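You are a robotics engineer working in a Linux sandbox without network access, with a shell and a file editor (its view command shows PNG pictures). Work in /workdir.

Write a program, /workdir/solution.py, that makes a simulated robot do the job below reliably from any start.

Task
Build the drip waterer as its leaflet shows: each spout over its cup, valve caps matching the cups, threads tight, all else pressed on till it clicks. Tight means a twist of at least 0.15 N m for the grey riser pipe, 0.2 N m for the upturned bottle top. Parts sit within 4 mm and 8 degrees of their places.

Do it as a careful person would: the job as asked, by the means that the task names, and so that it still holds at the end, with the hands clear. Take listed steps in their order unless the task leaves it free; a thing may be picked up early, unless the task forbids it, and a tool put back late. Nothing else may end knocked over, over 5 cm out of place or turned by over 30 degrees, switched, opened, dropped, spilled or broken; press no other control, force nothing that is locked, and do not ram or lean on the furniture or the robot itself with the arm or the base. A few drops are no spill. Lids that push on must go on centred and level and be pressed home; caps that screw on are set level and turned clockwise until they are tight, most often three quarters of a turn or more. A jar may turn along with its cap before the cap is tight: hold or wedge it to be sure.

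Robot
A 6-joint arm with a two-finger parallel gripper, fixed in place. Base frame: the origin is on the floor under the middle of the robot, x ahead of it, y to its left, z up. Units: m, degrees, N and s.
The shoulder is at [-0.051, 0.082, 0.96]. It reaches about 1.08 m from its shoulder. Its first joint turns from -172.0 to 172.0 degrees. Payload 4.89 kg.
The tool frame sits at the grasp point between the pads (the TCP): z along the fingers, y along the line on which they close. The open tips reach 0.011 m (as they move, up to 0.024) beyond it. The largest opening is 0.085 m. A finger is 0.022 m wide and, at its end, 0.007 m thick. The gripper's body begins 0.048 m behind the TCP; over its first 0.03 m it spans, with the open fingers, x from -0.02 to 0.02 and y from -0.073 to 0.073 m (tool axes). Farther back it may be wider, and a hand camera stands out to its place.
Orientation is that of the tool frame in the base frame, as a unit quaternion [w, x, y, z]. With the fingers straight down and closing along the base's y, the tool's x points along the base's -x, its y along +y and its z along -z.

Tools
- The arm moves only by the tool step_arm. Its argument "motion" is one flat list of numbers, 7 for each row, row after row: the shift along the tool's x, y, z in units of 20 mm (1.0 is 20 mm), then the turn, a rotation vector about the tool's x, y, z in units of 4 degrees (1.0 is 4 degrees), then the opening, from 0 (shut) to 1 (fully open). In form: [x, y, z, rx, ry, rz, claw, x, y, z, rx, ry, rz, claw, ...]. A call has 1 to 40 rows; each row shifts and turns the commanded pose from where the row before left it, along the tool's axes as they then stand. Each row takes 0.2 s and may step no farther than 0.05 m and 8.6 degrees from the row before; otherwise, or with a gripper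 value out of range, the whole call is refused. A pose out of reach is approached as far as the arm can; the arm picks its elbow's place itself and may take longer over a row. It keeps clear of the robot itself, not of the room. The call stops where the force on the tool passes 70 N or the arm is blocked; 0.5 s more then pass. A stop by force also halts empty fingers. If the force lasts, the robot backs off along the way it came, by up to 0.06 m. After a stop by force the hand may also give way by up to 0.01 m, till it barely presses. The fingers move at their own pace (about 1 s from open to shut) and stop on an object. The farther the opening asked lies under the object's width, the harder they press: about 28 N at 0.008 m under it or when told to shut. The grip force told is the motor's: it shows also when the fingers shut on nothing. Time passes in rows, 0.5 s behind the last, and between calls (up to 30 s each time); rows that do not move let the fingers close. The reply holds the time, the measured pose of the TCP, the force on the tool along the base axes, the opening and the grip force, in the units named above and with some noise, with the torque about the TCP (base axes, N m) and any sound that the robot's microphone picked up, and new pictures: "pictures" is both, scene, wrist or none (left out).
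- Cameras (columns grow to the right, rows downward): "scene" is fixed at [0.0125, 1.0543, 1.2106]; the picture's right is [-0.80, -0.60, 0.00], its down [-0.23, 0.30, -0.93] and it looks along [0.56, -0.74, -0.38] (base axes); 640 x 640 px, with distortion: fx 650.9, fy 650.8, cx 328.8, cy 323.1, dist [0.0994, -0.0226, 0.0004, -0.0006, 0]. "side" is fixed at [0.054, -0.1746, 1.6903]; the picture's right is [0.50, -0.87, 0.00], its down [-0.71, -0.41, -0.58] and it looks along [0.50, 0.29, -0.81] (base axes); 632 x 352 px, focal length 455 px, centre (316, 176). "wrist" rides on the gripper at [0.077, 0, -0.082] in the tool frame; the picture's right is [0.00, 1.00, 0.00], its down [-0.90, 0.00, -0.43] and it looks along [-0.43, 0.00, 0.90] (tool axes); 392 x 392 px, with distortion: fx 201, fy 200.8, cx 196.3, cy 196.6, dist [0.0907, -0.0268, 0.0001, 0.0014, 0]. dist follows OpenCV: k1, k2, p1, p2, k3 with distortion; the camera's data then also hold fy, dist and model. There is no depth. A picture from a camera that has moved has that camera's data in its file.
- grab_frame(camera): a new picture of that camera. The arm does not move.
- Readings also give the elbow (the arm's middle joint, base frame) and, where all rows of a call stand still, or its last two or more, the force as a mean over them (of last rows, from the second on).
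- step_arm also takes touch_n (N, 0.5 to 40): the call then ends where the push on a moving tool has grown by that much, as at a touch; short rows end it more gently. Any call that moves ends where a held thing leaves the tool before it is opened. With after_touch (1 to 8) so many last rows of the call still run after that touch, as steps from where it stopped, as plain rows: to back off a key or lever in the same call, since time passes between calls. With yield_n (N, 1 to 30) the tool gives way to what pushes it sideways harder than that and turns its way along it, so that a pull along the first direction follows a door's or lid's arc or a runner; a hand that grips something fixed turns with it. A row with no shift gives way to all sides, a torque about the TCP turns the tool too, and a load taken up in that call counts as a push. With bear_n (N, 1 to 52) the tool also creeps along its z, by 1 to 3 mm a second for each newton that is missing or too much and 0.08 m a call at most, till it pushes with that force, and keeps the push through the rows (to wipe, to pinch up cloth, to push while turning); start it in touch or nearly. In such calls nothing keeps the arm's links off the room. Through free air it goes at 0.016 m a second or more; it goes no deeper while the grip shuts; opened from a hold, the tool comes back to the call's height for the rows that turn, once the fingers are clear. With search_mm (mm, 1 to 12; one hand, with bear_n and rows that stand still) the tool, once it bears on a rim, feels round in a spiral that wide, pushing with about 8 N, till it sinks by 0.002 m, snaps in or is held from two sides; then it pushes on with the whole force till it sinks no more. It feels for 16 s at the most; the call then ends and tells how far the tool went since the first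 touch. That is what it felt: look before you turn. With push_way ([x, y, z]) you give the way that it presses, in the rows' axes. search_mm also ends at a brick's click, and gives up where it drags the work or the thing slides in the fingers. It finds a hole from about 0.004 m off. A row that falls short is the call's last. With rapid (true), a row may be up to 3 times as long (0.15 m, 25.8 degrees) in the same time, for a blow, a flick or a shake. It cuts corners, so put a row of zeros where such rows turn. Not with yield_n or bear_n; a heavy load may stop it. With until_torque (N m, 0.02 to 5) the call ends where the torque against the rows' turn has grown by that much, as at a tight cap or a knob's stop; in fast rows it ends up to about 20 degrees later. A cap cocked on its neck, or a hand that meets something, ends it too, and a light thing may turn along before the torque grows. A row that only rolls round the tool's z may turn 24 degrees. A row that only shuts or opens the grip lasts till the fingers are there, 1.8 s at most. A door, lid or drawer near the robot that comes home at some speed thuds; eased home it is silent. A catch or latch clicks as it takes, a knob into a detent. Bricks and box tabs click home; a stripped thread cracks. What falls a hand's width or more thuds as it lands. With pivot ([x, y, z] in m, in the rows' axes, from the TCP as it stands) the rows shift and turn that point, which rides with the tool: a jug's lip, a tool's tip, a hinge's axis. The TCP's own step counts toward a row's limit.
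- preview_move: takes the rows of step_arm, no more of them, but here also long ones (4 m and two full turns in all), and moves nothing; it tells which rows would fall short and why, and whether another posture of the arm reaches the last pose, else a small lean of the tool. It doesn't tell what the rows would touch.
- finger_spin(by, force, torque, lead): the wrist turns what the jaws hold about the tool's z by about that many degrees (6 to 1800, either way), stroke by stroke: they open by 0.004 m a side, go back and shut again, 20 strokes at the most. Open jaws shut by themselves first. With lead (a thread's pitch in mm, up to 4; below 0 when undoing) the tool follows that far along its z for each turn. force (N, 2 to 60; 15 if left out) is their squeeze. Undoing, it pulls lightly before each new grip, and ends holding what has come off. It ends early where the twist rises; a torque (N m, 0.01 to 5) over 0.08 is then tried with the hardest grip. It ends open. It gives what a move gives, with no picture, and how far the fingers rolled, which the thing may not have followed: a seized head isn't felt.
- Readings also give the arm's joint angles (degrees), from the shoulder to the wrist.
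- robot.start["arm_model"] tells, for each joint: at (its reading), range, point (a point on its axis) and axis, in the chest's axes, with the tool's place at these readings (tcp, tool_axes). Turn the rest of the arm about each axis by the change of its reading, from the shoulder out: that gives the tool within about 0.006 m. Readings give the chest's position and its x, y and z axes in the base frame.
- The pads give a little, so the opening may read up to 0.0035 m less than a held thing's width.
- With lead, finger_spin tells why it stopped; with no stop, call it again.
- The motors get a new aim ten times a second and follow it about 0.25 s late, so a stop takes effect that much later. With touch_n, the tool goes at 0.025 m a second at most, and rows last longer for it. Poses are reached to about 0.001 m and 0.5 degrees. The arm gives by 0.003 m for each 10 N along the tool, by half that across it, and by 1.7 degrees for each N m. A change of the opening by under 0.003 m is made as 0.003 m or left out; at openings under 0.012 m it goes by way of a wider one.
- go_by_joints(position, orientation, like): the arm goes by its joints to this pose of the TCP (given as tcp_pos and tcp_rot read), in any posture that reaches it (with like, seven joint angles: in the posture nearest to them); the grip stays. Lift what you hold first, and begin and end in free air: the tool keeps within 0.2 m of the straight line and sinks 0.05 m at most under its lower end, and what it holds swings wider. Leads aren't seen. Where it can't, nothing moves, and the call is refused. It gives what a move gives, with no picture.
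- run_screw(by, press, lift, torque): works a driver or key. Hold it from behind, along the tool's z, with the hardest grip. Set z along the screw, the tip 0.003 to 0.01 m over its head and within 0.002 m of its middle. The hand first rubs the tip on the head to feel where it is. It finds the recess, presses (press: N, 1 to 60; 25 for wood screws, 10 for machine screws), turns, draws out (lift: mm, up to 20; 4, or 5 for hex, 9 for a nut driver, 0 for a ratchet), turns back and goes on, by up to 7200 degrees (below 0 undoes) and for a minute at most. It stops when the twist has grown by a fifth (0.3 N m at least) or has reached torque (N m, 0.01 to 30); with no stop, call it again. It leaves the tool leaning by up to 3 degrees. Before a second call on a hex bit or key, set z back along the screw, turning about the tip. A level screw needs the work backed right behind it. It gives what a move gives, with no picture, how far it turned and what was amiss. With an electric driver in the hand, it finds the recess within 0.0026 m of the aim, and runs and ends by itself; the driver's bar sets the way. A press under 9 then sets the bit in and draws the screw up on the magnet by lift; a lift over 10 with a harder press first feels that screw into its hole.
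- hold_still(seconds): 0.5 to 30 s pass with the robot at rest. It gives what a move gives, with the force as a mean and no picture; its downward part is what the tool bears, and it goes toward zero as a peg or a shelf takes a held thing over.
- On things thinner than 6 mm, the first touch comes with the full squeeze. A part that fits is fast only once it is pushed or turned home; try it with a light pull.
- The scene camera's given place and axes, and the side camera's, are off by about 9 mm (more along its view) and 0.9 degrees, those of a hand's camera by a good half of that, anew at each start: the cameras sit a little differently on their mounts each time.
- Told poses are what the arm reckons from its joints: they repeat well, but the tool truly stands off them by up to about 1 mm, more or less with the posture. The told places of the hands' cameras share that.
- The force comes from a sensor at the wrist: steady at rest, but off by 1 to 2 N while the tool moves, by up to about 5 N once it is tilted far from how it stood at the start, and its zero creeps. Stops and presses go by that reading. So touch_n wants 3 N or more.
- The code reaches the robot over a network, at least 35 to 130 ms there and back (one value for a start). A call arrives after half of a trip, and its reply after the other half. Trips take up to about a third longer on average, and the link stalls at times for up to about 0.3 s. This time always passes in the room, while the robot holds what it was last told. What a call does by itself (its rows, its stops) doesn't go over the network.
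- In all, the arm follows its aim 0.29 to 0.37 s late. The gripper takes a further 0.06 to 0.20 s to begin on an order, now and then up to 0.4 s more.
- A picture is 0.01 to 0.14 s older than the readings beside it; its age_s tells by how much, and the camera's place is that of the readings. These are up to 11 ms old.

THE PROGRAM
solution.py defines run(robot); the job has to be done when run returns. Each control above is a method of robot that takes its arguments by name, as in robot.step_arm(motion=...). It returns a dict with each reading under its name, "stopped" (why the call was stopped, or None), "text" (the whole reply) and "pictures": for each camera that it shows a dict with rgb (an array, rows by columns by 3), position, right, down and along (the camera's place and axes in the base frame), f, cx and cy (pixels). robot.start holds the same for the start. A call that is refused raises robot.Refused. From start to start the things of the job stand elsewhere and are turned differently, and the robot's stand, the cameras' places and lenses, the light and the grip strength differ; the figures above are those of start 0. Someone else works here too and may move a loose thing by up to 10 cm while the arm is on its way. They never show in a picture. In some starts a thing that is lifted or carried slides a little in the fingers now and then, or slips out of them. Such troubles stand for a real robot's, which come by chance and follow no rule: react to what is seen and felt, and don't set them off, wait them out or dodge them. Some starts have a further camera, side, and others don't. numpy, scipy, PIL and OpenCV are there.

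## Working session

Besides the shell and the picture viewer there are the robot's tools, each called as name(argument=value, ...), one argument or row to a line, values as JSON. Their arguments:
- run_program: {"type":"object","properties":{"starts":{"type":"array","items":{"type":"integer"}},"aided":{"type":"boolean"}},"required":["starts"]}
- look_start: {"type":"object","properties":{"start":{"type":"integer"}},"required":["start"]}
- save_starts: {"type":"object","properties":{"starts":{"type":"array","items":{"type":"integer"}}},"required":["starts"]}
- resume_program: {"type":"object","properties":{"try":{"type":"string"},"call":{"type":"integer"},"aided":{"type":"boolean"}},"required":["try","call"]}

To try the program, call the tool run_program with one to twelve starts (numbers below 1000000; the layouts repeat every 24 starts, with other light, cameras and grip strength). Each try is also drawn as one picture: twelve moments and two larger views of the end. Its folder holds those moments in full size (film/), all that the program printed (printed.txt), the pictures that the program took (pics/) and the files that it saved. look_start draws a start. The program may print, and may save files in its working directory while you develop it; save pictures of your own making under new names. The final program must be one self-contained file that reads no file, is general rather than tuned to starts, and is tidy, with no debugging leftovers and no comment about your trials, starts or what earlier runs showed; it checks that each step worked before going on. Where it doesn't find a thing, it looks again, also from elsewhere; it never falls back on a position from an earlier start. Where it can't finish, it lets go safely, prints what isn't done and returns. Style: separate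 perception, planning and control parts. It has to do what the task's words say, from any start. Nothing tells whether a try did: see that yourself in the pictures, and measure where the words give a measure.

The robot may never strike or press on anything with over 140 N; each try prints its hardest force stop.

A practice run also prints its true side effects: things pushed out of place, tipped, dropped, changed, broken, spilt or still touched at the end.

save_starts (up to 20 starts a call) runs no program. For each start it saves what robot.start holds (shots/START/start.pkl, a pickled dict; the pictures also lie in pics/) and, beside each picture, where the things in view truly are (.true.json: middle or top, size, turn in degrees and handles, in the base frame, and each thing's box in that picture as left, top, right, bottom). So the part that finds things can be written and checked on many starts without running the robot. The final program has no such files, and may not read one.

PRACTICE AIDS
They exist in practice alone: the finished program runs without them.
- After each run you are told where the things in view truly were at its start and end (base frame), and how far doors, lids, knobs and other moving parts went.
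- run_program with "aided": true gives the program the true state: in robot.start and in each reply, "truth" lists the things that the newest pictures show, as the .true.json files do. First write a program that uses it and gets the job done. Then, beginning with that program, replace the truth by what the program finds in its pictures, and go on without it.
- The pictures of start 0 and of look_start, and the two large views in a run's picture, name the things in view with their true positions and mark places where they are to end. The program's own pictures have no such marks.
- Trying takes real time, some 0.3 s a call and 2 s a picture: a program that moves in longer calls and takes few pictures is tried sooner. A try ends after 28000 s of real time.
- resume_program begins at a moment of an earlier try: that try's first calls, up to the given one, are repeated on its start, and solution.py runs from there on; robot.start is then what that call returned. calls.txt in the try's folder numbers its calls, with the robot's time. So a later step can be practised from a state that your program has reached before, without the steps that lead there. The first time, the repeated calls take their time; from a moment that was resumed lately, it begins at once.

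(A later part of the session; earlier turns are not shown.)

run_program(
  starts=[108,121,122,125,127,129,130,133,135,137,138,141],
  aided=true,
)

```text
start 108: the program ran to its end; ended at 2007 s after 1011 calls; force stops 0; side effects: none; picture: runs/029_start108/film.png
truly, at the start (base frame, m): slate waterer base middle [0.699, 0.242, 0.749], turned -93.0 degrees; red succulent cup middle [0.524, 0.025, 0.757], turned 116.0 degrees; orange strainer middle [0.542, 0.581, 0.74], turned 128.0 degrees; blue succulent cup middle [0.571, -0.127, 0.757], turned 129.0 degrees; white succulent cup middle [0.5, 0.466, 0.757], turned -151.0 degrees; yellow succulent cup middle [0.65, 0.578, 0.757], turned -62.0 degrees; blue valve cap middle [0.791, 0.486, 0.73], turned -76.0 degrees; yellow valve cap middle [0.481, 0.305, 0.73], turned 129.0 degrees; copper spout middle [0.849, -0.089, 0.787], turned 177.0 degrees; copper spout middle [0.789, -0.086, 0.787], turned 177.0 degrees; copper spout middle [0.909, -0.092, 0.787], turned 177.0 degrees; white valve cap middle [0.55, 0.268, 0.73], turned 59.0 degrees; copper spout middle [0.969, -0.095, 0.787], turned 177.0 degrees; black drain cap middle [0.554, 0.361, 0.73], turned 140.0 degrees; grey riser pipe middle [0.653, 0.492, 0.735], turned 174.0 degrees; red valve cap middle [0.54, 0.109, 0.73], turned 77.0 degrees
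truly, at the end (base frame, m): slate waterer base middle [0.699, 0.242, 0.749], turned -93.0 degrees; red succulent cup middle [0.656, 0.337, 0.775], turned -154.0 degrees; orange strainer middle [0.765, 0.404, 0.87], turned 99.0 degrees; blue succulent cup middle [0.647, 0.187, 0.775], turned -152.0 degrees; white succulent cup middle [0.641, 0.11, 0.775], turned -153.0 degrees; yellow succulent cup middle [0.65, 0.262, 0.775], turned -155.0 degrees; blue valve cap middle [0.752, 0.184, 0.775], turned -121.0 degrees; yellow valve cap middle [0.756, 0.259, 0.775], turned 116.0 degrees; copper spout middle [0.69, 0.263, 0.82], turned -93.0 degrees; copper spout middle [0.694, 0.339, 0.82], turned -95.0 degrees; copper spout middle [0.685, 0.19, 0.82], turned -97.0 degrees; white valve cap middle [0.747, 0.109, 0.775], turned 41.0 degrees; copper spout middle [0.681, 0.113, 0.82], turned -92.0 degrees; black drain cap middle [0.744, 0.061, 0.774], turned 115.0 degrees; grey riser pipe middle [0.765, 0.404, 0.819], turned -53.0 degrees; red valve cap middle [0.761, 0.334, 0.775], turned 89.0 degrees
END [] robot 2007s real 2363s cpu 182s pics 216

start 121: the program ran to its end; ended at 3440 s after 1577 calls; force stops 0; side effects: none; picture: runs/029_start121/film.png
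truly, at the start (base frame, m): slate waterer base middle [0.651, 0.246, 0.749], turned -91.0 degrees; red succulent cup middle [0.522, -0.132, 0.757], turned -153.0 degrees; orange strainer middle [0.429, 0.573, 0.74], turned 70.0 degrees; blue succulent cup middle [0.449, 0.191, 0.757], turned 63.0 degrees; white succulent cup middle [0.466, 0.458, 0.757], turned -97.0 degrees; yellow succulent cup middle [0.512, 0.581, 0.757], turned -143.0 degrees; blue valve cap middle [0.441, 0.681, 0.73], turned 64.0 degrees; yellow valve cap middle [0.852, 0.271, 0.73], turned -131.0 degrees; copper spout middle [0.727, -0.105, 0.787], turned 148.0 degrees; copper spout middle [0.676, -0.073, 0.787], turned 148.0 degrees; copper spout middle [0.777, -0.137, 0.787], turned 148.0 degrees; white valve cap middle [0.462, 0.291, 0.73], turned -9.0 degrees; copper spout middle [0.828, -0.169, 0.787], turned 148.0 degrees; black drain cap middle [0.814, 0.192, 0.73], turned 52.0 degrees; grey riser pipe middle [0.593, 0.544, 0.735], turned 68.0 degrees; red valve cap middle [0.781, 0.254, 0.73], turned -118.0 degrees
truly, at the end (base frame, m): slate waterer base middle [0.654, 0.237, 0.749], turned -92.0 degrees; red succulent cup middle [0.609, 0.329, 0.775], turned -149.0 degrees; orange strainer middle [0.715, 0.399, 0.87], turned 43.0 degrees; blue succulent cup middle [0.602, 0.179, 0.775], turned -152.0 degrees; white succulent cup middle [0.601, 0.105, 0.775], turned -149.0 degrees; yellow succulent cup middle [0.606, 0.255, 0.775], turned -152.0 degrees; blue valve cap middle [0.708, 0.18, 0.775], turned 10.0 degrees; yellow valve cap middle [0.711, 0.255, 0.775], turned -164.0 degrees; copper spout middle [0.616, 0.184, 0.786], turned 142.0 degrees; copper spout middle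 [0.639, 0.109, 0.82], turned -95.0 degrees; copper spout middle [0.644, 0.258, 0.82], turned -93.0 degrees; white valve cap middle [0.705, 0.105, 0.776], turned -33.0 degrees; copper spout middle [0.647, 0.334, 0.82], turned -96.0 degrees; black drain cap middle [0.704, 0.057, 0.774], turned 51.0 degrees; grey riser pipe middle [0.716, 0.4, 0.819], turned 138.0 degrees; red valve cap middle [0.713, 0.33, 0.775], turned -107.0 degrees
END ['white valve cap', "blue cup's spout"] robot 3440s real 5755s cpu 1013s pics 421

start 122: the program ran to its end; ended at 3230 s after 1523 calls; force stops 0; side effects: none; picture: runs/029_start122/film.png
truly, at the start (base frame, m): slate waterer base middle [0.618, 0.296, 0.749], turned -83.0 degrees; red succulent cup middle [0.447, 0.191, 0.757], turned -38.0 degrees; orange strainer middle [0.502, 0.607, 0.728], turned -98.0 degrees; blue succulent cup middle [0.515, -0.005, 0.757], turned 77.0 degrees; white succulent cup middle [0.448, 0.535, 0.757], turned 58.0 degrees; yellow succulent cup middle [0.439, 0.369, 0.757], turned 142.0 degrees; blue valve cap middle [0.621, 0.709, 0.73], turned 19.0 degrees; yellow valve cap middle [0.413, 0.03, 0.73], turned 16.0 degrees; copper spout middle [0.699, -0.033, 0.787], turned 164.0 degrees; copper spout middle [0.642, -0.016, 0.787], turned 164.0 degrees; copper spout middle [0.757, -0.05, 0.787], turned 164.0 degrees; white valve cap middle [0.835, 0.296, 0.73], turned 113.0 degrees; copper spout middle [0.814, -0.067, 0.787], turned 164.0 degrees; black drain cap middle [0.418, 0.095, 0.73], turned 8.0 degrees; grey riser pipe middle [0.463, 0.701, 0.735], turned -86.0 degrees; red valve cap middle [0.764, 0.312, 0.73], turned -146.0 degrees
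truly, at the end (base frame, m): slate waterer base middle [0.621, 0.288, 0.749], turned -83.0 degrees; red succulent cup middle [0.561, 0.373, 0.775], turned -144.0 degrees; orange strainer middle [0.657, 0.458, 0.87], turned -89.0 degrees; blue succulent cup middle [0.58, 0.224, 0.775], turned -142.0 degrees; white succulent cup middle [0.588, 0.149, 0.775], turned -141.0 degrees; yellow succulent cup middle [0.57, 0.298, 0.775], turned -141.0 degrees; blue valve cap middle [0.684, 0.24, 0.775], turned -33.0 degrees; yellow valve cap middle [0.675, 0.315, 0.775], turned 54.0 degrees; copper spout middle [0.617, 0.233, 0.82], turned -85.0 degrees; copper spout middle [0.623, 0.158, 0.819], turned -84.0 degrees; copper spout middle [0.608, 0.31, 0.82], turned -89.0 degrees; white valve cap middle [0.693, 0.166, 0.775], turned 107.0 degrees; copper spout middle [0.599, 0.382, 0.82], turned -86.0 degrees; black drain cap middle [0.699, 0.118, 0.774], turned -2.0 degrees; grey riser pipe middle [0.657, 0.459, 0.819], turned -37.0 degrees; red valve cap middle [0.666, 0.389, 0.775], turned -138.0 degrees
END ["white cup's spout"] robot 3230s real 5522s cpu 1001s pics 421

start 125: the program ran to its end; ended at 2586 s after 1246 calls; force stops 1, the hardest at 71 N; side effects: dw spout3 on the floor; picture: runs/029_start125/film.png
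truly, at the start (base frame, m): slate waterer base middle [0.665, 0.255, 0.749], turned -87.0 degrees; red succulent cup middle [0.547, -0.015, 0.757], turned 21.0 degrees; orange strainer middle [0.673, 0.638, 0.745], turned -170.0 degrees; blue succulent cup middle [0.497, 0.135, 0.757], turned -40.0 degrees; white succulent cup middle [0.46, 0.302, 0.757], turned 63.0 degrees; yellow succulent cup middle [0.447, 0.593, 0.757], turned -126.0 degrees; blue valve cap middle [0.53, 0.416, 0.73], turned 48.0 degrees; yellow valve cap middle [0.486, 0.475, 0.73], turned -163.0 degrees; copper spout middle [0.762, -0.11, 0.787], turned 176.0 degrees; copper spout middle [0.702, -0.106, 0.787], turned 176.0 degrees; copper spout middle [0.822, -0.114, 0.787], turned 176.0 degrees; white valve cap middle [0.446, 0.406, 0.73], turned -20.0 degrees; copper spout middle [0.882, -0.118, 0.787], turned 176.0 degrees; black drain cap middle [0.539, 0.212, 0.73], turned -67.0 degrees; grey riser pipe middle [0.596, 0.571, 0.735], turned 62.0 degrees; red valve cap middle [0.537, 0.342, 0.73], turned -146.0 degrees
truly, at the end (base frame, m): slate waterer base middle [0.665, 0.255, 0.749], turned -87.0 degrees; red succulent cup middle [0.611, 0.343, 0.775], turned -146.0 degrees; orange strainer middle [0.713, 0.423, 0.87], turned -158.0 degrees; blue succulent cup middle [0.618, 0.193, 0.775], turned -148.0 degrees; white succulent cup middle [0.622, 0.118, 0.775], turned -147.0 degrees; yellow succulent cup middle [0.615, 0.268, 0.775], turned -147.0 degrees; blue valve cap middle [0.723, 0.202, 0.775], turned 21.0 degrees; yellow valve cap middle [0.72, 0.277, 0.775], turned -174.0 degrees; copper spout middle [0.653, 0.275, 0.82], turned -88.0 degrees; copper spout middle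 [0.65, 0.349, 0.82], turned -87.0 degrees; copper spout middle [0.66, 0.124, 0.82], turned -87.0 degrees; white valve cap middle [0.727, 0.127, 0.775], turned -49.0 degrees; copper spout middle [0.189, 0.744, 0.007], turned 37.0 degrees; black drain cap middle [0.729, 0.079, 0.774], turned -66.0 degrees; grey riser pipe middle [0.713, 0.422, 0.819], turned 149.0 degrees; red valve cap middle [0.717, 0.352, 0.775], turned -99.0 degrees
END ["blue cup's spout"] robot 2586s real 5025s cpu 860s pics 336

start 127: the program ran to its end; ended at 2478 s after 1219 calls; force stops 2, the hardest at 101 N; side effects: dw spout0 is still touched; picture: runs/029_start127/film.png
truly, at the start (base frame, m): slate waterer base middle [0.555, 0.25, 0.749], turned -90.0 degrees; red succulent cup middle [0.317, 0.05, 0.757], turned -80.0 degrees; orange strainer middle [0.476, 0.531, 0.74], turned 138.0 degrees; blue succulent cup middle [0.389, -0.126, 0.757], turned 25.0 degrees; white succulent cup middle [0.462, 0.601, 0.757], turned 1.0 degrees; yellow succulent cup middle [0.338, 0.47, 0.757], turned 172.0 degrees; blue valve cap middle [0.412, 0.39, 0.73], turned 173.0 degrees; yellow valve cap middle [0.424, 0.045, 0.73], turned -125.0 degrees; copper spout middle [0.582, -0.123, 0.787], turned -150.0 degrees; copper spout middle [0.53, -0.153, 0.787], turned -150.0 degrees; copper spout middle [0.635, -0.094, 0.787], turned -150.0 degrees; white valve cap middle [0.749, 0.288, 0.73], turned 64.0 degrees; copper spout middle [0.687, -0.064, 0.787], turned -150.0 degrees; black drain cap middle [0.395, 0.136, 0.73], turned 71.0 degrees; grey riser pipe middle [0.394, 0.279, 0.735], turned 164.0 degrees; red valve cap middle [0.418, 0.207, 0.73], turned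 -156.0 degrees
truly, at the end (base frame, m): slate waterer base middle [0.583, 0.26, 0.749], turned -87.0 degrees; red succulent cup middle [0.529, 0.348, 0.775], turned -145.0 degrees; orange strainer middle [0.476, 0.531, 0.74], turned 138.0 degrees; blue succulent cup middle [0.535, 0.198, 0.775], turned -146.0 degrees; white succulent cup middle [0.541, 0.123, 0.775], turned -151.0 degrees; yellow succulent cup middle [0.533, 0.273, 0.775], turned -147.0 degrees; blue valve cap middle [0.642, 0.208, 0.775], turned 144.0 degrees; yellow valve cap middle [0.638, 0.283, 0.775], turned -89.0 degrees; copper spout middle [0.576, 0.213, 0.82], turned -104.0 degrees; copper spout middle [0.741, -0.254, 0.951], turned 90.0 degrees; copper spout middle [0.572, 0.287, 0.82], turned -102.0 degrees; white valve cap middle [0.645, 0.133, 0.775], turned 1.0 degrees; copper spout middle [0.568, 0.355, 0.82], turned -88.0 degrees; black drain cap middle [0.395, 0.136, 0.73], turned 71.0 degrees; grey riser pipe middle [0.394, 0.279, 0.735], turned 164.0 degrees; red valve cap middle [0.635, 0.358, 0.775], turned -153.0 degrees
END ["blue cup's spout", "white cup's spout", 'drain cap', 'riser pipe', 'strainer', 'bottle top', 'lid'] robot 2478s real 4190s cpu 620s pics 358

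start 129: the program ran to its end; ended at 3358 s after 1565 calls; force stops 0; side effects: none; picture: runs/029_start129/film.png
truly, at the start (base frame, m): slate waterer base middle [0.648, 0.169, 0.749], turned -92.0 degrees; red succulent cup middle [0.487, -0.084, 0.757], turned -81.0 degrees; orange strainer middle [0.56, 0.598, 0.74], turned -174.0 degrees; blue succulent cup middle [0.476, -0.194, 0.757], turned -115.0 degrees; white succulent cup middle [0.568, 0.491, 0.757], turned 126.0 degrees; yellow succulent cup middle [0.455, 0.559, 0.757], turned 80.0 degrees; blue valve cap middle [0.523, 0.409, 0.73], turned 176.0 degrees; yellow valve cap middle [0.821, 0.172, 0.73], turned 69.0 degrees; copper spout middle [0.692, -0.166, 0.787], turned -180.0 degrees; copper spout middle [0.632, -0.166, 0.787], turned -180.0 degrees; copper spout middle [0.752, -0.166, 0.787], turned -180.0 degrees; white valve cap middle [0.492, 0.267, 0.73], turned -8.0 degrees; copper spout middle [0.812, -0.165, 0.787], turned -180.0 degrees; black drain cap middle [0.405, 0.28, 0.73], turned -28.0 degrees; grey riser pipe middle [0.427, 0.343, 0.735], turned 8.0 degrees; red valve cap middle [0.479, 0.115, 0.73], turned 116.0 degrees
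truly, at the end (base frame, m): slate waterer base middle [0.631, 0.187, 0.749], turned -95.0 degrees; red succulent cup middle [0.59, 0.282, 0.775], turned -159.0 degrees; orange strainer middle [0.56, 0.598, 0.74], turned -174.0 degrees; blue succulent cup middle [0.577, 0.131, 0.775], turned -154.0 degrees; white succulent cup middle [0.57, 0.059, 0.775], turned -156.0 degrees; yellow succulent cup middle [0.583, 0.207, 0.775], turned -156.0 degrees; blue valve cap middle [0.682, 0.127, 0.775], turned 137.0 degrees; yellow valve cap middle [0.688, 0.202, 0.775], turned 62.0 degrees; copper spout middle [0.614, 0.139, 0.82], turned -104.0 degrees; copper spout middle [0.704, 0.185, 0.747], turned -59.0 degrees; copper spout middle [0.622, 0.207, 0.82], turned -94.0 degrees; white valve cap middle [0.675, 0.052, 0.775], turned -22.0 degrees; copper spout middle [0.629, 0.285, 0.82], turned -101.0 degrees; black drain cap middle [0.405, 0.28, 0.73], turned -28.0 degrees; grey riser pipe middle [0.427, 0.343, 0.735], turned 8.0 degrees; red valve cap middle [0.695, 0.276, 0.775], turned 128.0 degrees
END ["blue cup's spout", "white cup's spout", 'drain cap', 'riser pipe', 'strainer', 'bottle top', 'lid'] robot 3358s real 5848s cpu 1083s pics 421

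start 130: the program ran to its end; ended at 2405 s after 1228 calls; force stops 0; side effects: none; picture: runs/029_start130/film.png
truly, at the start (base frame, m): slate waterer base middle [0.583, 0.233, 0.749], turned -95.0 degrees; red succulent cup middle [0.407, 0.098, 0.757], turned 136.0 degrees; orange strainer middle [0.463, 0.397, 0.74], turned -78.0 degrees; blue succulent cup middle [0.447, -0.116, 0.757], turned 114.0 degrees; white succulent cup middle [0.406, 0.522, 0.757], turned 152.0 degrees; yellow succulent cup middle [0.458, 0.62, 0.757], turned -169.0 degrees; blue valve cap middle [0.362, 0.285, 0.73], turned -25.0 degrees; yellow valve cap middle [0.401, 0.331, 0.73], turned 149.0 degrees; copper spout middle [0.613, -0.112, 0.787], turned -172.0 degrees; copper spout middle [0.553, -0.12, 0.787], turned -172.0 degrees; copper spout middle [0.672, -0.104, 0.787], turned -172.0 degrees; white valve cap middle [0.745, 0.263, 0.73], turned 48.0 degrees; copper spout middle [0.732, -0.095, 0.787], turned -172.0 degrees; black drain cap middle [0.779, 0.116, 0.73], turned 46.0 degrees; grey riser pipe middle [0.664, 0.48, 0.735], turned -27.0 degrees; red valve cap middle [0.413, 0.194, 0.73], turned 14.0 degrees
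truly, at the end (base frame, m): slate waterer base middle [0.583, 0.232, 0.749], turned -95.0 degrees; red succulent cup middle [0.542, 0.327, 0.775], turned -157.0 degrees; orange strainer middle [0.654, 0.391, 0.87], turned -105.0 degrees; blue succulent cup middle [0.529, 0.176, 0.775], turned -155.0 degrees; white succulent cup middle [0.522, 0.101, 0.775], turned -153.0 degrees; yellow succulent cup middle [0.536, 0.252, 0.775], turned -154.0 degrees; blue valve cap middle [0.634, 0.172, 0.775], turned -43.0 degrees; yellow valve cap middle [0.641, 0.247, 0.775], turned 138.0 degrees; copper spout middle [0.575, 0.253, 0.82], turned -95.0 degrees; copper spout middle [0.568, 0.178, 0.82], turned -95.0 degrees; copper spout middle [0.581, 0.327, 0.82], turned -95.0 degrees; white valve cap middle [0.628, 0.097, 0.775], turned 26.0 degrees; copper spout middle [0.551, 0.407, 0.745], turned -5.0 degrees; black drain cap middle [0.624, 0.049, 0.774], turned 10.0 degrees; grey riser pipe middle [0.654, 0.391, 0.819], turned 174.0 degrees; red valve cap middle [0.648, 0.321, 0.775], turned 8.0 degrees
END ["white cup's spout"] robot 2405s real 6541s cpu 1901s pics 296

start 133: the program ran to its end; ended at 2909 s after 1351 calls; force stops 0; side effects: dw spout0 on the floor; picture: runs/029_start133/film.png
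truly, at the start (base frame, m): slate waterer base middle [0.613, 0.295, 0.749], turned -91.0 degrees; red succulent cup middle [0.437, 0.051, 0.757], turned 147.0 degrees; orange strainer middle [0.493, 0.633, 0.74], turned -151.0 degrees; blue succulent cup middle [0.436, -0.16, 0.757], turned 136.0 degrees; white succulent cup middle [0.348, 0.413, 0.757], turned -113.0 degrees; yellow succulent cup middle [0.382, 0.613, 0.757], turned -162.0 degrees; blue valve cap middle [0.439, 0.413, 0.73], turned -94.0 degrees; yellow valve cap middle [0.573, 0.052, 0.73], turned -62.0 degrees; copper spout middle [0.62, -0.079, 0.787], turned -178.0 degrees; copper spout middle [0.56, -0.081, 0.787], turned -178.0 degrees; copper spout middle [0.68, -0.078, 0.787], turned -178.0 degrees; white valve cap middle [0.383, 0.21, 0.73], turned 82.0 degrees; copper spout middle [0.74, -0.076, 0.787], turned -178.0 degrees; black drain cap middle [0.46, 0.229, 0.73], turned 105.0 degrees; grey riser pipe middle [0.464, 0.321, 0.735], turned 80.0 degrees; red valve cap middle [0.47, 0.179, 0.73], turned 71.0 degrees
truly, at the end (base frame, m): slate waterer base middle [0.624, 0.219, 0.749], turned -96.0 degrees; red succulent cup middle [0.586, 0.315, 0.775], turned -153.0 degrees; orange strainer middle [0.698, 0.377, 0.87], turned -174.0 degrees; blue succulent cup middle [0.57, 0.165, 0.775], turned -153.0 degrees; white succulent cup middle [0.561, 0.091, 0.775], turned -156.0 degrees; yellow succulent cup middle [0.578, 0.241, 0.775], turned -154.0 degrees; blue valve cap middle [0.674, 0.158, 0.775], turned -115.0 degrees; yellow valve cap middle [0.682, 0.233, 0.775], turned 39.0 degrees; copper spout middle [0.608, 0.166, 0.82], turned -97.0 degrees; copper spout middle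 [-0.379, 0.705, 0.007], turned 179.0 degrees; copper spout middle [0.616, 0.241, 0.82], turned -97.0 degrees; white valve cap middle [0.666, 0.084, 0.775], turned 64.0 degrees; copper spout middle [0.624, 0.315, 0.82], turned -97.0 degrees; black drain cap middle [0.661, 0.036, 0.774], turned 25.0 degrees; grey riser pipe middle [0.698, 0.377, 0.819], turned 166.0 degrees; red valve cap middle [0.691, 0.307, 0.775], turned 94.0 degrees
END ["white cup's spout"] robot 2909s real 4871s cpu 755s pics 379

start 135: the program ran to its end; ended at 2952 s after 1386 calls; force stops 0; side effects: none; picture: runs/029_start135/film.png
truly, at the start (base frame, m): slate waterer base middle [0.655, 0.32, 0.749], turned -93.0 degrees; red succulent cup middle [0.474, 0.113, 0.757], turned 81.0 degrees; orange strainer middle [0.4, 0.742, 0.74], turned -58.0 degrees; blue succulent cup middle [0.885, 0.274, 0.757], turned -5.0 degrees; white succulent cup middle [0.5, 0.588, 0.757], turned 0.0 degrees; yellow succulent cup middle [0.616, 0.578, 0.757], turned 94.0 degrees; blue valve cap middle [0.449, 0.408, 0.73], turned 150.0 degrees; yellow valve cap middle [0.503, 0.484, 0.73], turned 171.0 degrees; copper spout middle [0.662, -0.004, 0.787], turned -174.0 degrees; copper spout middle [0.602, -0.011, 0.787], turned -174.0 degrees; copper spout middle [0.721, 0.003, 0.787], turned -174.0 degrees; white valve cap middle [0.495, 0.365, 0.73], turned 92.0 degrees; copper spout middle [0.781, 0.01, 0.787], turned -174.0 degrees; black drain cap middle [0.856, 0.339, 0.73], turned -27.0 degrees; grey riser pipe middle [0.595, 0.836, 0.735], turned -118.0 degrees; red valve cap middle [0.453, 0.713, 0.73], turned 151.0 degrees
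truly, at the end (base frame, m): slate waterer base middle [0.655, 0.318, 0.749], turned -93.0 degrees; red succulent cup middle [0.61, 0.411, 0.775], turned -151.0 degrees; orange strainer middle [0.719, 0.481, 0.87], turned -97.0 degrees; blue succulent cup middle [0.603, 0.262, 0.775], turned -152.0 degrees; white succulent cup middle [0.6, 0.188, 0.775], turned -150.0 degrees; yellow succulent cup middle [0.606, 0.335, 0.775], turned -152.0 degrees; blue valve cap middle [0.709, 0.261, 0.775], turned 132.0 degrees; yellow valve cap middle [0.712, 0.336, 0.775], turned 148.0 degrees; copper spout middle [0.642, 0.265, 0.82], turned -96.0 degrees; copper spout middle [0.639, 0.19, 0.82], turned -94.0 degrees; copper spout middle [0.646, 0.338, 0.82], turned -92.0 degrees; white valve cap middle [0.705, 0.186, 0.775], turned 70.0 degrees; copper spout middle [0.649, 0.414, 0.82], turned -93.0 degrees; black drain cap middle [0.703, 0.138, 0.774], turned -45.0 degrees; grey riser pipe middle [0.719, 0.481, 0.819], turned -49.0 degrees; red valve cap middle [0.716, 0.411, 0.775], turned 132.0 degrees
END [] robot 2951s real 4585s cpu 624s pics 318

start 137: the program ran to its end; ended at 4873 s after 2645 calls; force stops 2, the hardest at 70 N; side effects: none; picture: runs/029_start137/film.png
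truly, at the start (base frame, m): slate waterer base middle [0.564, 0.295, 0.749], turned -92.0 degrees; red succulent cup middle [0.392, 0.275, 0.757], turned 160.0 degrees; orange strainer middle [0.464, 0.533, 0.74], turned -3.0 degrees; blue succulent cup middle [0.411, 0.041, 0.757], turned -124.0 degrees; white succulent cup middle [0.385, 0.529, 0.757], turned -147.0 degrees; yellow succulent cup middle [0.478, 0.795, 0.757], turned 112.0 degrees; blue valve cap middle [0.32, 0.674, 0.73], turned 106.0 degrees; yellow valve cap middle [0.317, 0.191, 0.73], turned -29.0 degrees; copper spout middle [0.592, -0.051, 0.787], turned -170.0 degrees; copper spout middle [0.533, -0.061, 0.787], turned -170.0 degrees; copper spout middle [0.651, -0.04, 0.787], turned -170.0 degrees; white valve cap middle [0.31, 0.13, 0.73], turned 102.0 degrees; copper spout middle [0.711, -0.03, 0.787], turned -170.0 degrees; black drain cap middle [0.757, 0.268, 0.73], turned -101.0 degrees; grey riser pipe middle [0.594, 0.805, 0.735], turned 158.0 degrees; red valve cap middle [0.515, 0.575, 0.73], turned 103.0 degrees
truly, at the end (base frame, m): slate waterer base middle [0.566, 0.285, 0.749], turned -93.0 degrees; red succulent cup middle [0.522, 0.378, 0.775], turned -153.0 degrees; orange strainer middle [0.464, 0.533, 0.74], turned -3.0 degrees; blue succulent cup middle [0.512, 0.23, 0.775], turned -156.0 degrees; white succulent cup middle [0.508, 0.154, 0.775], turned -153.0 degrees; yellow succulent cup middle [0.518, 0.303, 0.775], turned -151.0 degrees; blue valve cap middle [0.619, 0.227, 0.775], turned 52.0 degrees; yellow valve cap middle [0.623, 0.301, 0.775], turned -24.0 degrees; copper spout middle [0.552, 0.23, 0.82], turned -94.0 degrees; copper spout middle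 [0.548, 0.155, 0.82], turned -93.0 degrees; copper spout middle [0.556, 0.305, 0.82], turned -92.0 degrees; white valve cap middle [0.614, 0.152, 0.775], turned 96.0 degrees; copper spout middle [0.56, 0.38, 0.82], turned -94.0 degrees; black drain cap middle [0.335, 0.486, 0.73], turned -78.0 degrees; grey riser pipe middle [0.591, -0.25, 0.775], turned -61.0 degrees; red valve cap middle [0.627, 0.376, 0.775], turned 143.0 degrees
END ['drain cap', 'riser pipe', 'strainer', 'bottle top', 'lid'] robot 4873s real 6708s cpu 888s pics 421

start 138: the program ran to its end; ended at 1867 s after 944 calls; force stops 0; side effects: none; picture: runs/029_start138/film.png
truly, at the start (base frame, m): slate waterer base middle [0.552, 0.406, 0.749], turned -86.0 degrees; red succulent cup middle [0.354, 0.432, 0.757], turned 125.0 degrees; orange strainer middle [0.649, 0.636, 0.74], turned 89.0 degrees; blue succulent cup middle [0.333, 0.108, 0.757], turned -112.0 degrees; white succulent cup middle [0.391, 0.704, 0.757], turned 141.0 degrees; yellow succulent cup middle [0.496, 0.681, 0.757], turned -177.0 degrees; blue valve cap middle [0.352, 0.601, 0.73], turned 45.0 degrees; yellow valve cap middle [0.42, 0.127, 0.73], turned -19.0 degrees; copper spout middle [0.657, 0.03, 0.787], turned -151.0 degrees; copper spout middle [0.604, 0.001, 0.787], turned -151.0 degrees; copper spout middle [0.709, 0.059, 0.787], turned -151.0 degrees; white valve cap middle [0.396, 0.202, 0.73], turned 141.0 degrees; copper spout middle [0.761, 0.089, 0.787], turned -151.0 degrees; black drain cap middle [0.424, 0.423, 0.73], turned -17.0 degrees; grey riser pipe middle [0.54, 0.837, 0.735], turned 43.0 degrees; red valve cap middle [0.345, 0.513, 0.73], turned -141.0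 degrees
truly, at the end (base frame, m): slate waterer base middle [0.553, 0.406, 0.749], turned -86.0 degrees; red succulent cup middle [0.497, 0.493, 0.775], turned -146.0 degrees; orange strainer middle [0.597, 0.574, 0.87], turned 126.0 degrees; blue succulent cup middle [0.507, 0.343, 0.775], turned -148.0 degrees; white succulent cup middle [0.512, 0.269, 0.775], turned -144.0 degrees; yellow succulent cup middle [0.502, 0.418, 0.775], turned -144.0 degrees; blue valve cap middle [0.612, 0.355, 0.775], turned 4.0 degrees; yellow valve cap middle [0.607, 0.43, 0.775], turned 15.0 degrees; copper spout middle [0.541, 0.426, 0.82], turned -88.0 degrees; copper spout middle [0.536, 0.501, 0.82], turned -87.0 degrees; copper spout middle [0.546, 0.351, 0.82], turned -86.0 degrees; white valve cap middle [0.617, 0.28, 0.775], turned 145.0 degrees; copper spout middle [0.551, 0.276, 0.82], turned -86.0 degrees; black drain cap middle [0.62, 0.232, 0.774], turned -45.0 degrees; grey riser pipe middle [0.598, 0.574, 0.819], turned 154.0 degrees; red valve cap middle [0.602, 0.505, 0.775], turned -153.0 degrees
END [] robot 1866s real 2775s cpu 337s pics 242

start 141: the program ran to its end; ended at 3060 s after 1481 calls; force stops 0; side effects: dw spout0 on the floor; picture: runs/029_start141/film.png
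truly, at the start (base frame, m): slate waterer base middle [0.555, 0.35, 0.749], turned -90.0 degrees; red succulent cup middle [0.348, 0.159, 0.757], turned 12.0 degrees; orange strainer middle [0.532, 0.774, 0.74], turned -139.0 degrees; blue succulent cup middle [0.36, -0.045, 0.757], turned 172.0 degrees; white succulent cup middle [0.402, 0.589, 0.757], turned -149.0 degrees; yellow succulent cup middle [0.513, 0.648, 0.757], turned -109.0 degrees; blue valve cap middle [0.348, 0.27, 0.73], turned 57.0 degrees; yellow valve cap middle [0.444, 0.28, 0.73], turned 99.0 degrees; copper spout middle [0.606, -0.015, 0.787], turned 177.0 degrees; copper spout middle [0.546, -0.012, 0.787], turned 177.0 degrees; copper spout middle [0.665, -0.019, 0.787], turned 177.0 degrees; white valve cap middle [0.376, 0.513, 0.73], turned -31.0 degrees; copper spout middle [0.725, -0.022, 0.787], turned 177.0 degrees; black drain cap middle [0.693, 0.216, 0.73], turned 135.0 degrees; grey riser pipe middle [0.387, 0.447, 0.735], turned 4.0 degrees; red valve cap middle [0.393, 0.678, 0.73], turned -71.0 degrees
truly, at the end (base frame, m): slate waterer base middle [0.535, 0.413, 0.749], turned -92.0 degrees; red succulent cup middle [0.49, 0.505, 0.775], turned -150.0 degrees; orange strainer middle [0.532, 0.774, 0.74], turned -139.0 degrees; blue succulent cup middle [0.484, 0.356, 0.775], turned -150.0 degrees; white succulent cup middle [0.481, 0.282, 0.775], turned -150.0 degrees; yellow succulent cup middle [0.486, 0.43, 0.775], turned -153.0 degrees; blue valve cap middle [0.589, 0.356, 0.775], turned 70.0 degrees; yellow valve cap middle [0.591, 0.431, 0.775], turned -52.0 degrees; copper spout middle [0.521, 0.368, 0.82], turned -113.0 degrees; copper spout middle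 [0.207, 0.532, 0.007], turned -146.0 degrees; copper spout middle [0.525, 0.433, 0.82], turned -91.0 degrees; white valve cap middle [0.586, 0.281, 0.775], turned -63.0 degrees; copper spout middle [0.527, 0.509, 0.82], turned -92.0 degrees; black drain cap middle [0.693, 0.216, 0.73], turned 135.0 degrees; grey riser pipe middle [0.387, 0.447, 0.735], turned 4.0 degrees; red valve cap middle [0.594, 0.506, 0.775], turned -101.0 degrees
END ["blue cup's spout", "white cup's spout", 'drain cap', 'riser pipe', 'strainer', 'bottle top', 'lid'] robot 3060s real 5171s cpu 892s pics 421
```

```bash
cd /workdir; awk '/===== red cup.s spout/{f=1} f' runs/029_start138/debug.txt | grep -v checked | head -60 | cut -c1-150; echo; awk '/===== red cup.s spout/{f=1} f' runs/029_start125/debug.txt | grep -v "checked\|check base" | head -70 | cut -c1-150
```

```text
  526s #316 ===== red cup's spout
  542s #325 confirm red cup's spout 0.7 moved [-0.0003  0.0001  0.    ] ERR [ 1.5  0.4 -0.6] tilt 0/1 yaw -0.2
  548s #327 grasp (0.037, 0.006, 0.008, 12, None) 165
  548s #328 check red cup's spout [0. 0. 0.] ERR [ 1.5  0.4 -0.6] tilt 0/1 yaw -0.2
  567s #337 check base [-0.4  0.1  0. ] ERR [ 0.4  2.1 -0.6] tilt 0/0 yaw -0.2
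  567s #337 in hand [1.7 0.7 0.9 0.1] 0.57 2.2
  576s #339 lowered [-0.2 -0.1  2. ] [-0.7, 0.2, 1.3]
  591s #350 confirm red cup's spout 0.51 moved [-0.0031 -0.0006  0.    ] ERR [0.8 1.1 0.9] tilt 0/4 yaw -0.5
red cup's spout: it does not stand on its stem
  593s #351 ===== red cup's spout
  622s #360 confirm red cup's spout 0.64 moved [ 0.0031 -0.0004  0.0009] ERR [ 0.4  1.  -0.1] tilt 4/4 yaw 0.2
  634s #369 confirm red cup's spout 0.63 moved [0.0006 0.0002 0.0021] ERR [0.3 1.4 0.6] tilt 4/4 yaw -0.1
  638s #371 grasp (0.037, 0.006, 0.008, 0, None) 180
  638s #372 check red cup's spout [0. 0. 0.] ERR [0.3 1.4 0.6] tilt 4/4 yaw -0.1
  646s #378 TEXT heard: snap
  648s #378 pushed 22 [0.5649 0.5037 0.8211] ['snap']
  651s #381 check red cup's spout [0. 0. 0.] ERR [ 0.9  1.1 -1.6] tilt 0/0 yaw 0.9
  651s #381 ===== yellow cup's spout
  667s #390 confirm yellow cup's spout 0.69 moved [-0.     -0.0006  0.    ] ERR [ 0.8  0.3 -0.6] tilt 0/1 yaw 0.2
  673s #392 grasp (0.037, 0.006, 0.008, 12, None) 165
  673s #393 check yellow cup's spout [0. 0. 0.] ERR [ 0.8  0.3 -0.6] tilt 0/1 yaw 0.2
  689s #401 check base [-0.3 -0.1  0. ] ERR [ 0.6  1.9 -0.6] tilt 0/0 yaw -0.2
  689s #401 in hand [ 1.5  1.1  1.1 -0.7] 0.59 2.4
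  698s #403 lowered [0.1 0.  1.9] [-1.3, 0.1, 0.7]
  712s #414 confirm yellow cup's spout 0.51 moved [-0.0025 -0.0002  0.    ] ERR [1.5 1.7 0.9] tilt 0/4 yaw 0.5
  716s #416 grasp (0.037, 0.006, 0.008, 0, None) 180
  716s #417 check yellow cup's spout [0. 0. 0.] ERR [1.5 1.7 0.9] tilt 0/4 yaw 0.5
  724s #423 TEXT heard: snap
  726s #423 pushed 22 [0.5695 0.4288 0.8189] ['snap']
  730s #426 check yellow cup's spout [0. 0. 0.] ERR [ 0.   1.2 -1.6] tilt 0/0 yaw 0.9
  730s #426 ===== blue cup's spout
  744s #435 confirm blue cup's spout 0.61 moved [ 0.0001 -0.0002  0.    ] ERR [ 1.   0.9 -0.6] tilt 0/1 yaw 0.4
  750s #437 grasp (0.037, 0.006, 0.008, 12, None) 165
  750s #438 check blue cup's spout [0. 0. 0.] ERR [ 1.   0.9 -0.6] tilt 0/1 yaw 0.4
  764s #446 check base [-0.2 -0.3  0. ] ERR [ 0.6  1.7 -0.6] tilt 0/0 yaw -0.1
  764s #446 in hand [ 0.4  0.3  0.5 -0.5] 0.59 0.8
  774s #448 lowered [-0.7  0.   1. ] [-0.9, -0.2, 1.5]
  788s #459 confirm blue cup's spout 0.48 moved [-0.0022 -0.0005  0.    ] ERR [1.9 1.6 0.9] tilt 0/5 yaw 0.5
  788s #459 searched for blue cup's spout 0.4 [[0.208, 0.826, -0.524], [0.596, 0.252, 0.8]]
  812s #468 confirm blue cup's spout 0.32 moved [ 0.0004 -0.0003  0.0004] ERR [ 44.6 -38.1 -30.3] tilt 119/5 yaw -37.8
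  812s #468 searched for blue cup's spout 0.39 [[0.258, 0.723, -0.641], [0.562, 0.374, 0.844]]
  846s #477 confirm blue cup's spout 0.29 moved [ 0.0022 -0.0023 -0.0053] ERR [21.2  6.8  6.3] tilt 121/0 yaw -46.2
  870s #486 searched for blue cup's spout 0.34 [[-0.243, 0.627, 0.74], [0.622, 0.453, 0.733]]
  896s #495 confirm blue cup's spout 0.23 moved [ 0.0015  0.0006 -0.0068] ERR [ 75.2   7.7 -69.6] tilt 42/0 yaw -101.4
  896s #495 searched for blue cup's spout 0.34 [[0.111, -0.96, 0.257], [0.527, 0.521, 0.757]]
  929s #504 confirm blue cup's spout 0.23 moved [ 0.0041  0.0059 -0.0072] ERR [ 26.7 -22.2 -45.3] tilt 63/0 yaw 178.9
  977s #531 searched for blue cup's spout 0.36 [[-0.22, -0.317, -0.923], [0.648, 0.696, 0.843]]
  1011s #540 confirm blue cup's spout 0.24 moved [ 0.0095  0.0131 -0.0068] ERR [130.4 191.8 -43. ] tilt 146/0 yaw -159.0
  1011s #540 searched for blue cup's spout 0.33 [[0.662, 0.298, -0.688], [0.553, 0.722, 0.849]]
  1053s #549 confirm blue cup's spout 0.1 moved [ 0.001   0.002  -0.0021] ERR [ 34.5 244.8 -29.2] tilt 134/0 yaw -20.2
  1126s #618 searched for blue cup's spout 0.45 [[-0.055, 0.998, -0.035], [0.452, 0.389, 0.805]]
  1165s #627 confirm blue cup's spout 0.24 moved [ 0.0064 -0.0067 -0.0002] ERR [-73.6  10.6 -43.1] tilt 92/0 yaw 176.4
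  1165s #627 searched for blue cup's spout 0.46 [[-0.042, 0.999, -0.035], [0.474, 0.235, 0.754]]
  1208s #636 confirm blue cup's spout 0.34 moved [ 0.009   0.017  -0.0163] ERR [-70.1 -42.5 -55.8] tilt 92/5 yaw -8.2
  1222s #638 grasp (0.037, 0.006, 0.008, 0, None) 180
  1222s #639 check blue cup's spout [0. 0. 0.] ERR [1.9 1.6 0.9] tilt 0/5 yaw 0.5
  1229s #645 TEXT heard: snap
  1232s #645 pushed 22 [0.5748 0.354  0.8186] ['snap']
  1236s #648 check blue cup's spout [0. 0. 0.] ERR [ 0.1  1.4 -1.6] tilt 0/0 yaw -0.1
  1236s #648 ===== white cup's spout

  536s #322 ===== red cup's spout
  553s #331 confirm red cup's spout 0.71 moved [ 0.     -0.0006  0.    ] ERR [ 1.1 -1.4  0.2] tilt 0/1 yaw 0.4
  559s #333 grasp (0.037, 0.006, 0.008, 12, None) 165
  559s #334 check red cup's spout [0. 0. 0.] ERR [ 1.1 -1.4  0.2] tilt 0/1 yaw 0.4
  575s #342 in hand [ 4.2 -0.3 -3.3 -0.2] 0.57 8.2
  585s #346 lowered [ 0.6 -0.6 -0.6] [-1.6, 2.2, 1.8]
  599s #357 confirm red cup's spout 0.5 moved [-0.0032  0.0002  0.    ] ERR [1.  0.2 1.7] tilt 0/4 yaw -0.7
  599s #357 searched for red cup's spout 0.52 [[0.0, -0.0, 1.0], [0.675, 0.351, 0.766]]
  620s #366 confirm red cup's spout 0.62 moved [0.0052 0.0007 0.002 ] ERR [0.6 0.4 0.6] tilt 5/4 yaw 0.5
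  623s #368 grasp (0.037, 0.006, 0.008, 0, None) 180
  623s #369 check red cup's spout [0. 0. 0.] ERR [0.6 0.4 0.6] tilt 5/4 yaw 0.5
  630s #375 TEXT heard: snap
  633s #375 pushed 22 [0.6791 0.3507 0.8211] ['snap']
  636s #378 check red cup's spout [0. 0. 0.] ERR [ 0.2  0.2 -0.8] tilt 0/0 yaw -0.2
  636s #378 ===== yellow cup's spout
  652s #387 confirm yellow cup's spout 0.7 moved [-0.     -0.0006  0.    ] ERR [ 1.  -1.2  0.2] tilt 0/1 yaw 0.3
  658s #389 grasp (0.037, 0.006, 0.008, 12, None) 165
  658s #390 check yellow cup's spout [0. 0. 0.] ERR [ 1.  -1.2  0.2] tilt 0/1 yaw 0.3
  673s #398 in hand [ 0.8  0.3 -0.5 -0.3] 0.51 1.6
  682s #400 lowered [-0.1 -0.3  1.2] [0.2, -0.1, 2.2]
  696s #411 confirm yellow cup's spout 0.49 moved [-0.0023  0.0004  0.    ] ERR [1.5 0.5 1.7] tilt 0/4 yaw 1.2
  696s #411 searched for yellow cup's spout 0.37 [[0.4, 0.491, -0.774], [0.674, 0.225, 0.857]]
  720s #420 confirm yellow cup's spout 0.33 moved [ 0.0141 -0.0043  0.0012] ERR [ 54.6 -47.1 -19.8] tilt 144/4 yaw 99.7
  720s #420 searched for yellow cup's spout 0.39 [[0.568, 0.118, -0.815], [0.662, 0.273, 0.841]]
  755s #429 confirm yellow cup's spout 0.29 moved [-0.0115 -0.008   0.0027] ERR [ 32.7  25.8 -15. ] tilt 140/4 yaw -87.8
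  769s #431 grasp (0.037, 0.006, 0.008, 0, None) 180
  769s #432 check yellow cup's spout [0. 0. 0.] ERR [0.7 0.6 0.7] tilt 4/4 yaw 0.7
  776s #438 TEXT heard: snap
  779s #438 pushed 22 [0.6822 0.2755 0.8201] ['snap']
  782s #441 check yellow cup's spout [0. 0. 0.] ERR [ 0.9  0.3 -0.8] tilt 0/0 yaw 0.8
  782s #441 ===== blue cup's spout
  796s #450 confirm blue cup's spout 0.69 moved [ 0.     -0.0005  0.    ] ERR [ 0.7 -0.9  0.2] tilt 0/1 yaw 0.7
  802s #452 grasp (0.037, 0.006, 0.008, 12, None) 165
  802s #453 check blue cup's spout [0. 0. 0.] ERR [ 0.7 -0.9  0.2] tilt 0/1 yaw 0.7
  817s #461 in hand [ 1.6 -0.1 -0.1 -0.7] 0.5 1.9
  826s #463 lowered [-0.2 -0.4  1.9] [0.4, -0.1, 2.1]
  840s #474 confirm blue cup's spout 0.46 moved [-0.0029 -0.0002  0.    ] ERR [1.6 0.2 1.7] tilt 0/5 yaw 0.6
  840s #474 searched for blue cup's spout 0.42 [[0.453, 0.368, -0.812], [0.661, 0.236, 0.858]]
  862s #483 confirm blue cup's spout 0.36 moved [ 0.001   0.0158 -0.006 ] ERR [ 42.1 -35.8 -18.5] tilt 146/0 yaw 100.3
  862s #483 searched for blue cup's spout 0.4 [[0.117, -0.94, 0.321], [0.697, 0.375, 0.748]]
  897s #492 confirm blue cup's spout 0.3 moved [0.0021 0.002  0.0022] ERR [ 39.8 -24.7 -39. ] tilt 80/0 yaw -5.3
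  926s #501 searched for blue cup's spout 0.58 [[-0.0, 0.0, 1.0], [0.679, 0.351, 0.767]]
  957s #510 confirm blue cup's spout 0.6 moved [-0.0001 -0.0002 -0.0018] ERR [0.3 0.2 0.1] tilt 0/0 yaw -0.5
blue cup's spout: it does not stand on its stem
  961s #511 ===== blue cup's spout
  973s #520 confirm blue cup's spout 0.57 moved [ 0.0003  0.0006 -0.0006] ERR [ 0.6  0.4 -0.5] tilt 0/0 yaw 0.2
blue cup's spout: there is no way to take it
  995s #521 ===== blue cup's spout
  1008s #530 confirm blue cup's spout 0.55 moved [-0.0002 -0.0012  0.0006] ERR [ 0.4 -0.1  0.2] tilt 0/0 yaw -1.2
  1045s #560 elsewhere blue cup's spout 0.34 ERR [ 22.4 -15.4 -11.5] tilt 40/1 yaw -75.1
  1082s #569 confirm blue cup's spout 0.0 moved [0. 0. 0.] ERR [ 22.4 -15.4 -11.5] tilt 40/1 yaw -75.1
blue cup's spout: there is no way to take it
  1100s #570 ===== blue cup's spout
  1112s #579 confirm blue cup's spout 0.66 moved [-0.0001 -0.0006  0.    ] ERR [ 0.6 -0.8  0.2] tilt 0/1 yaw 0.8
  1117s #581 grasp (0.037, 0.006, 0.008, -12, None) 330
  1117s #582 check blue cup's spout [0. 0. 0.] ERR [ 0.6 -0.8  0.2] tilt 0/1 yaw 0.8
  1125s #589 TEXT heard: snap | stops so far: 1, the hardest at 71 N | stopped in row 40: the force on the tool passed its limit at 71 N (the readings
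blue cup's spout: the arm was stopped on its way
  1134s #590 TEXT stops so far: 1, the hardest at 71 N
  1136s #592 TEXT stops so far: 1, the hardest at 71 N
  1143s #593 TEXT stops so far: 1, the hardest at 71 N
  1144s #594 TEXT stops so far: 1, the hardest at 71 N
  1150s #594 lowered [-0.3  3.2  0.1] [-0.3, -0.3, 1.0]
  1150s #595 TEXT stops so far: 1, the hardest at 71 N
  1152s #596 TEXT heard: thud, thud | stops so far: 1, the hardest at 71 N
  1154s #596 ===== blue cup's spout
  1154s #598 TEXT stops so far: 1, the hardest at 71 N
  1162s #601 TEXT stops so far: 1, the hardest at 71 N
  1167s #604 TEXT stops so far: 1, the hardest at 71 N
  1170s #605 confirm blue cup's spout 0.0 moved [-0.0121  0.0067 -0.0001] ERR [-228.1  135.3  -44.8] tilt 0/0 yaw 48.9
```

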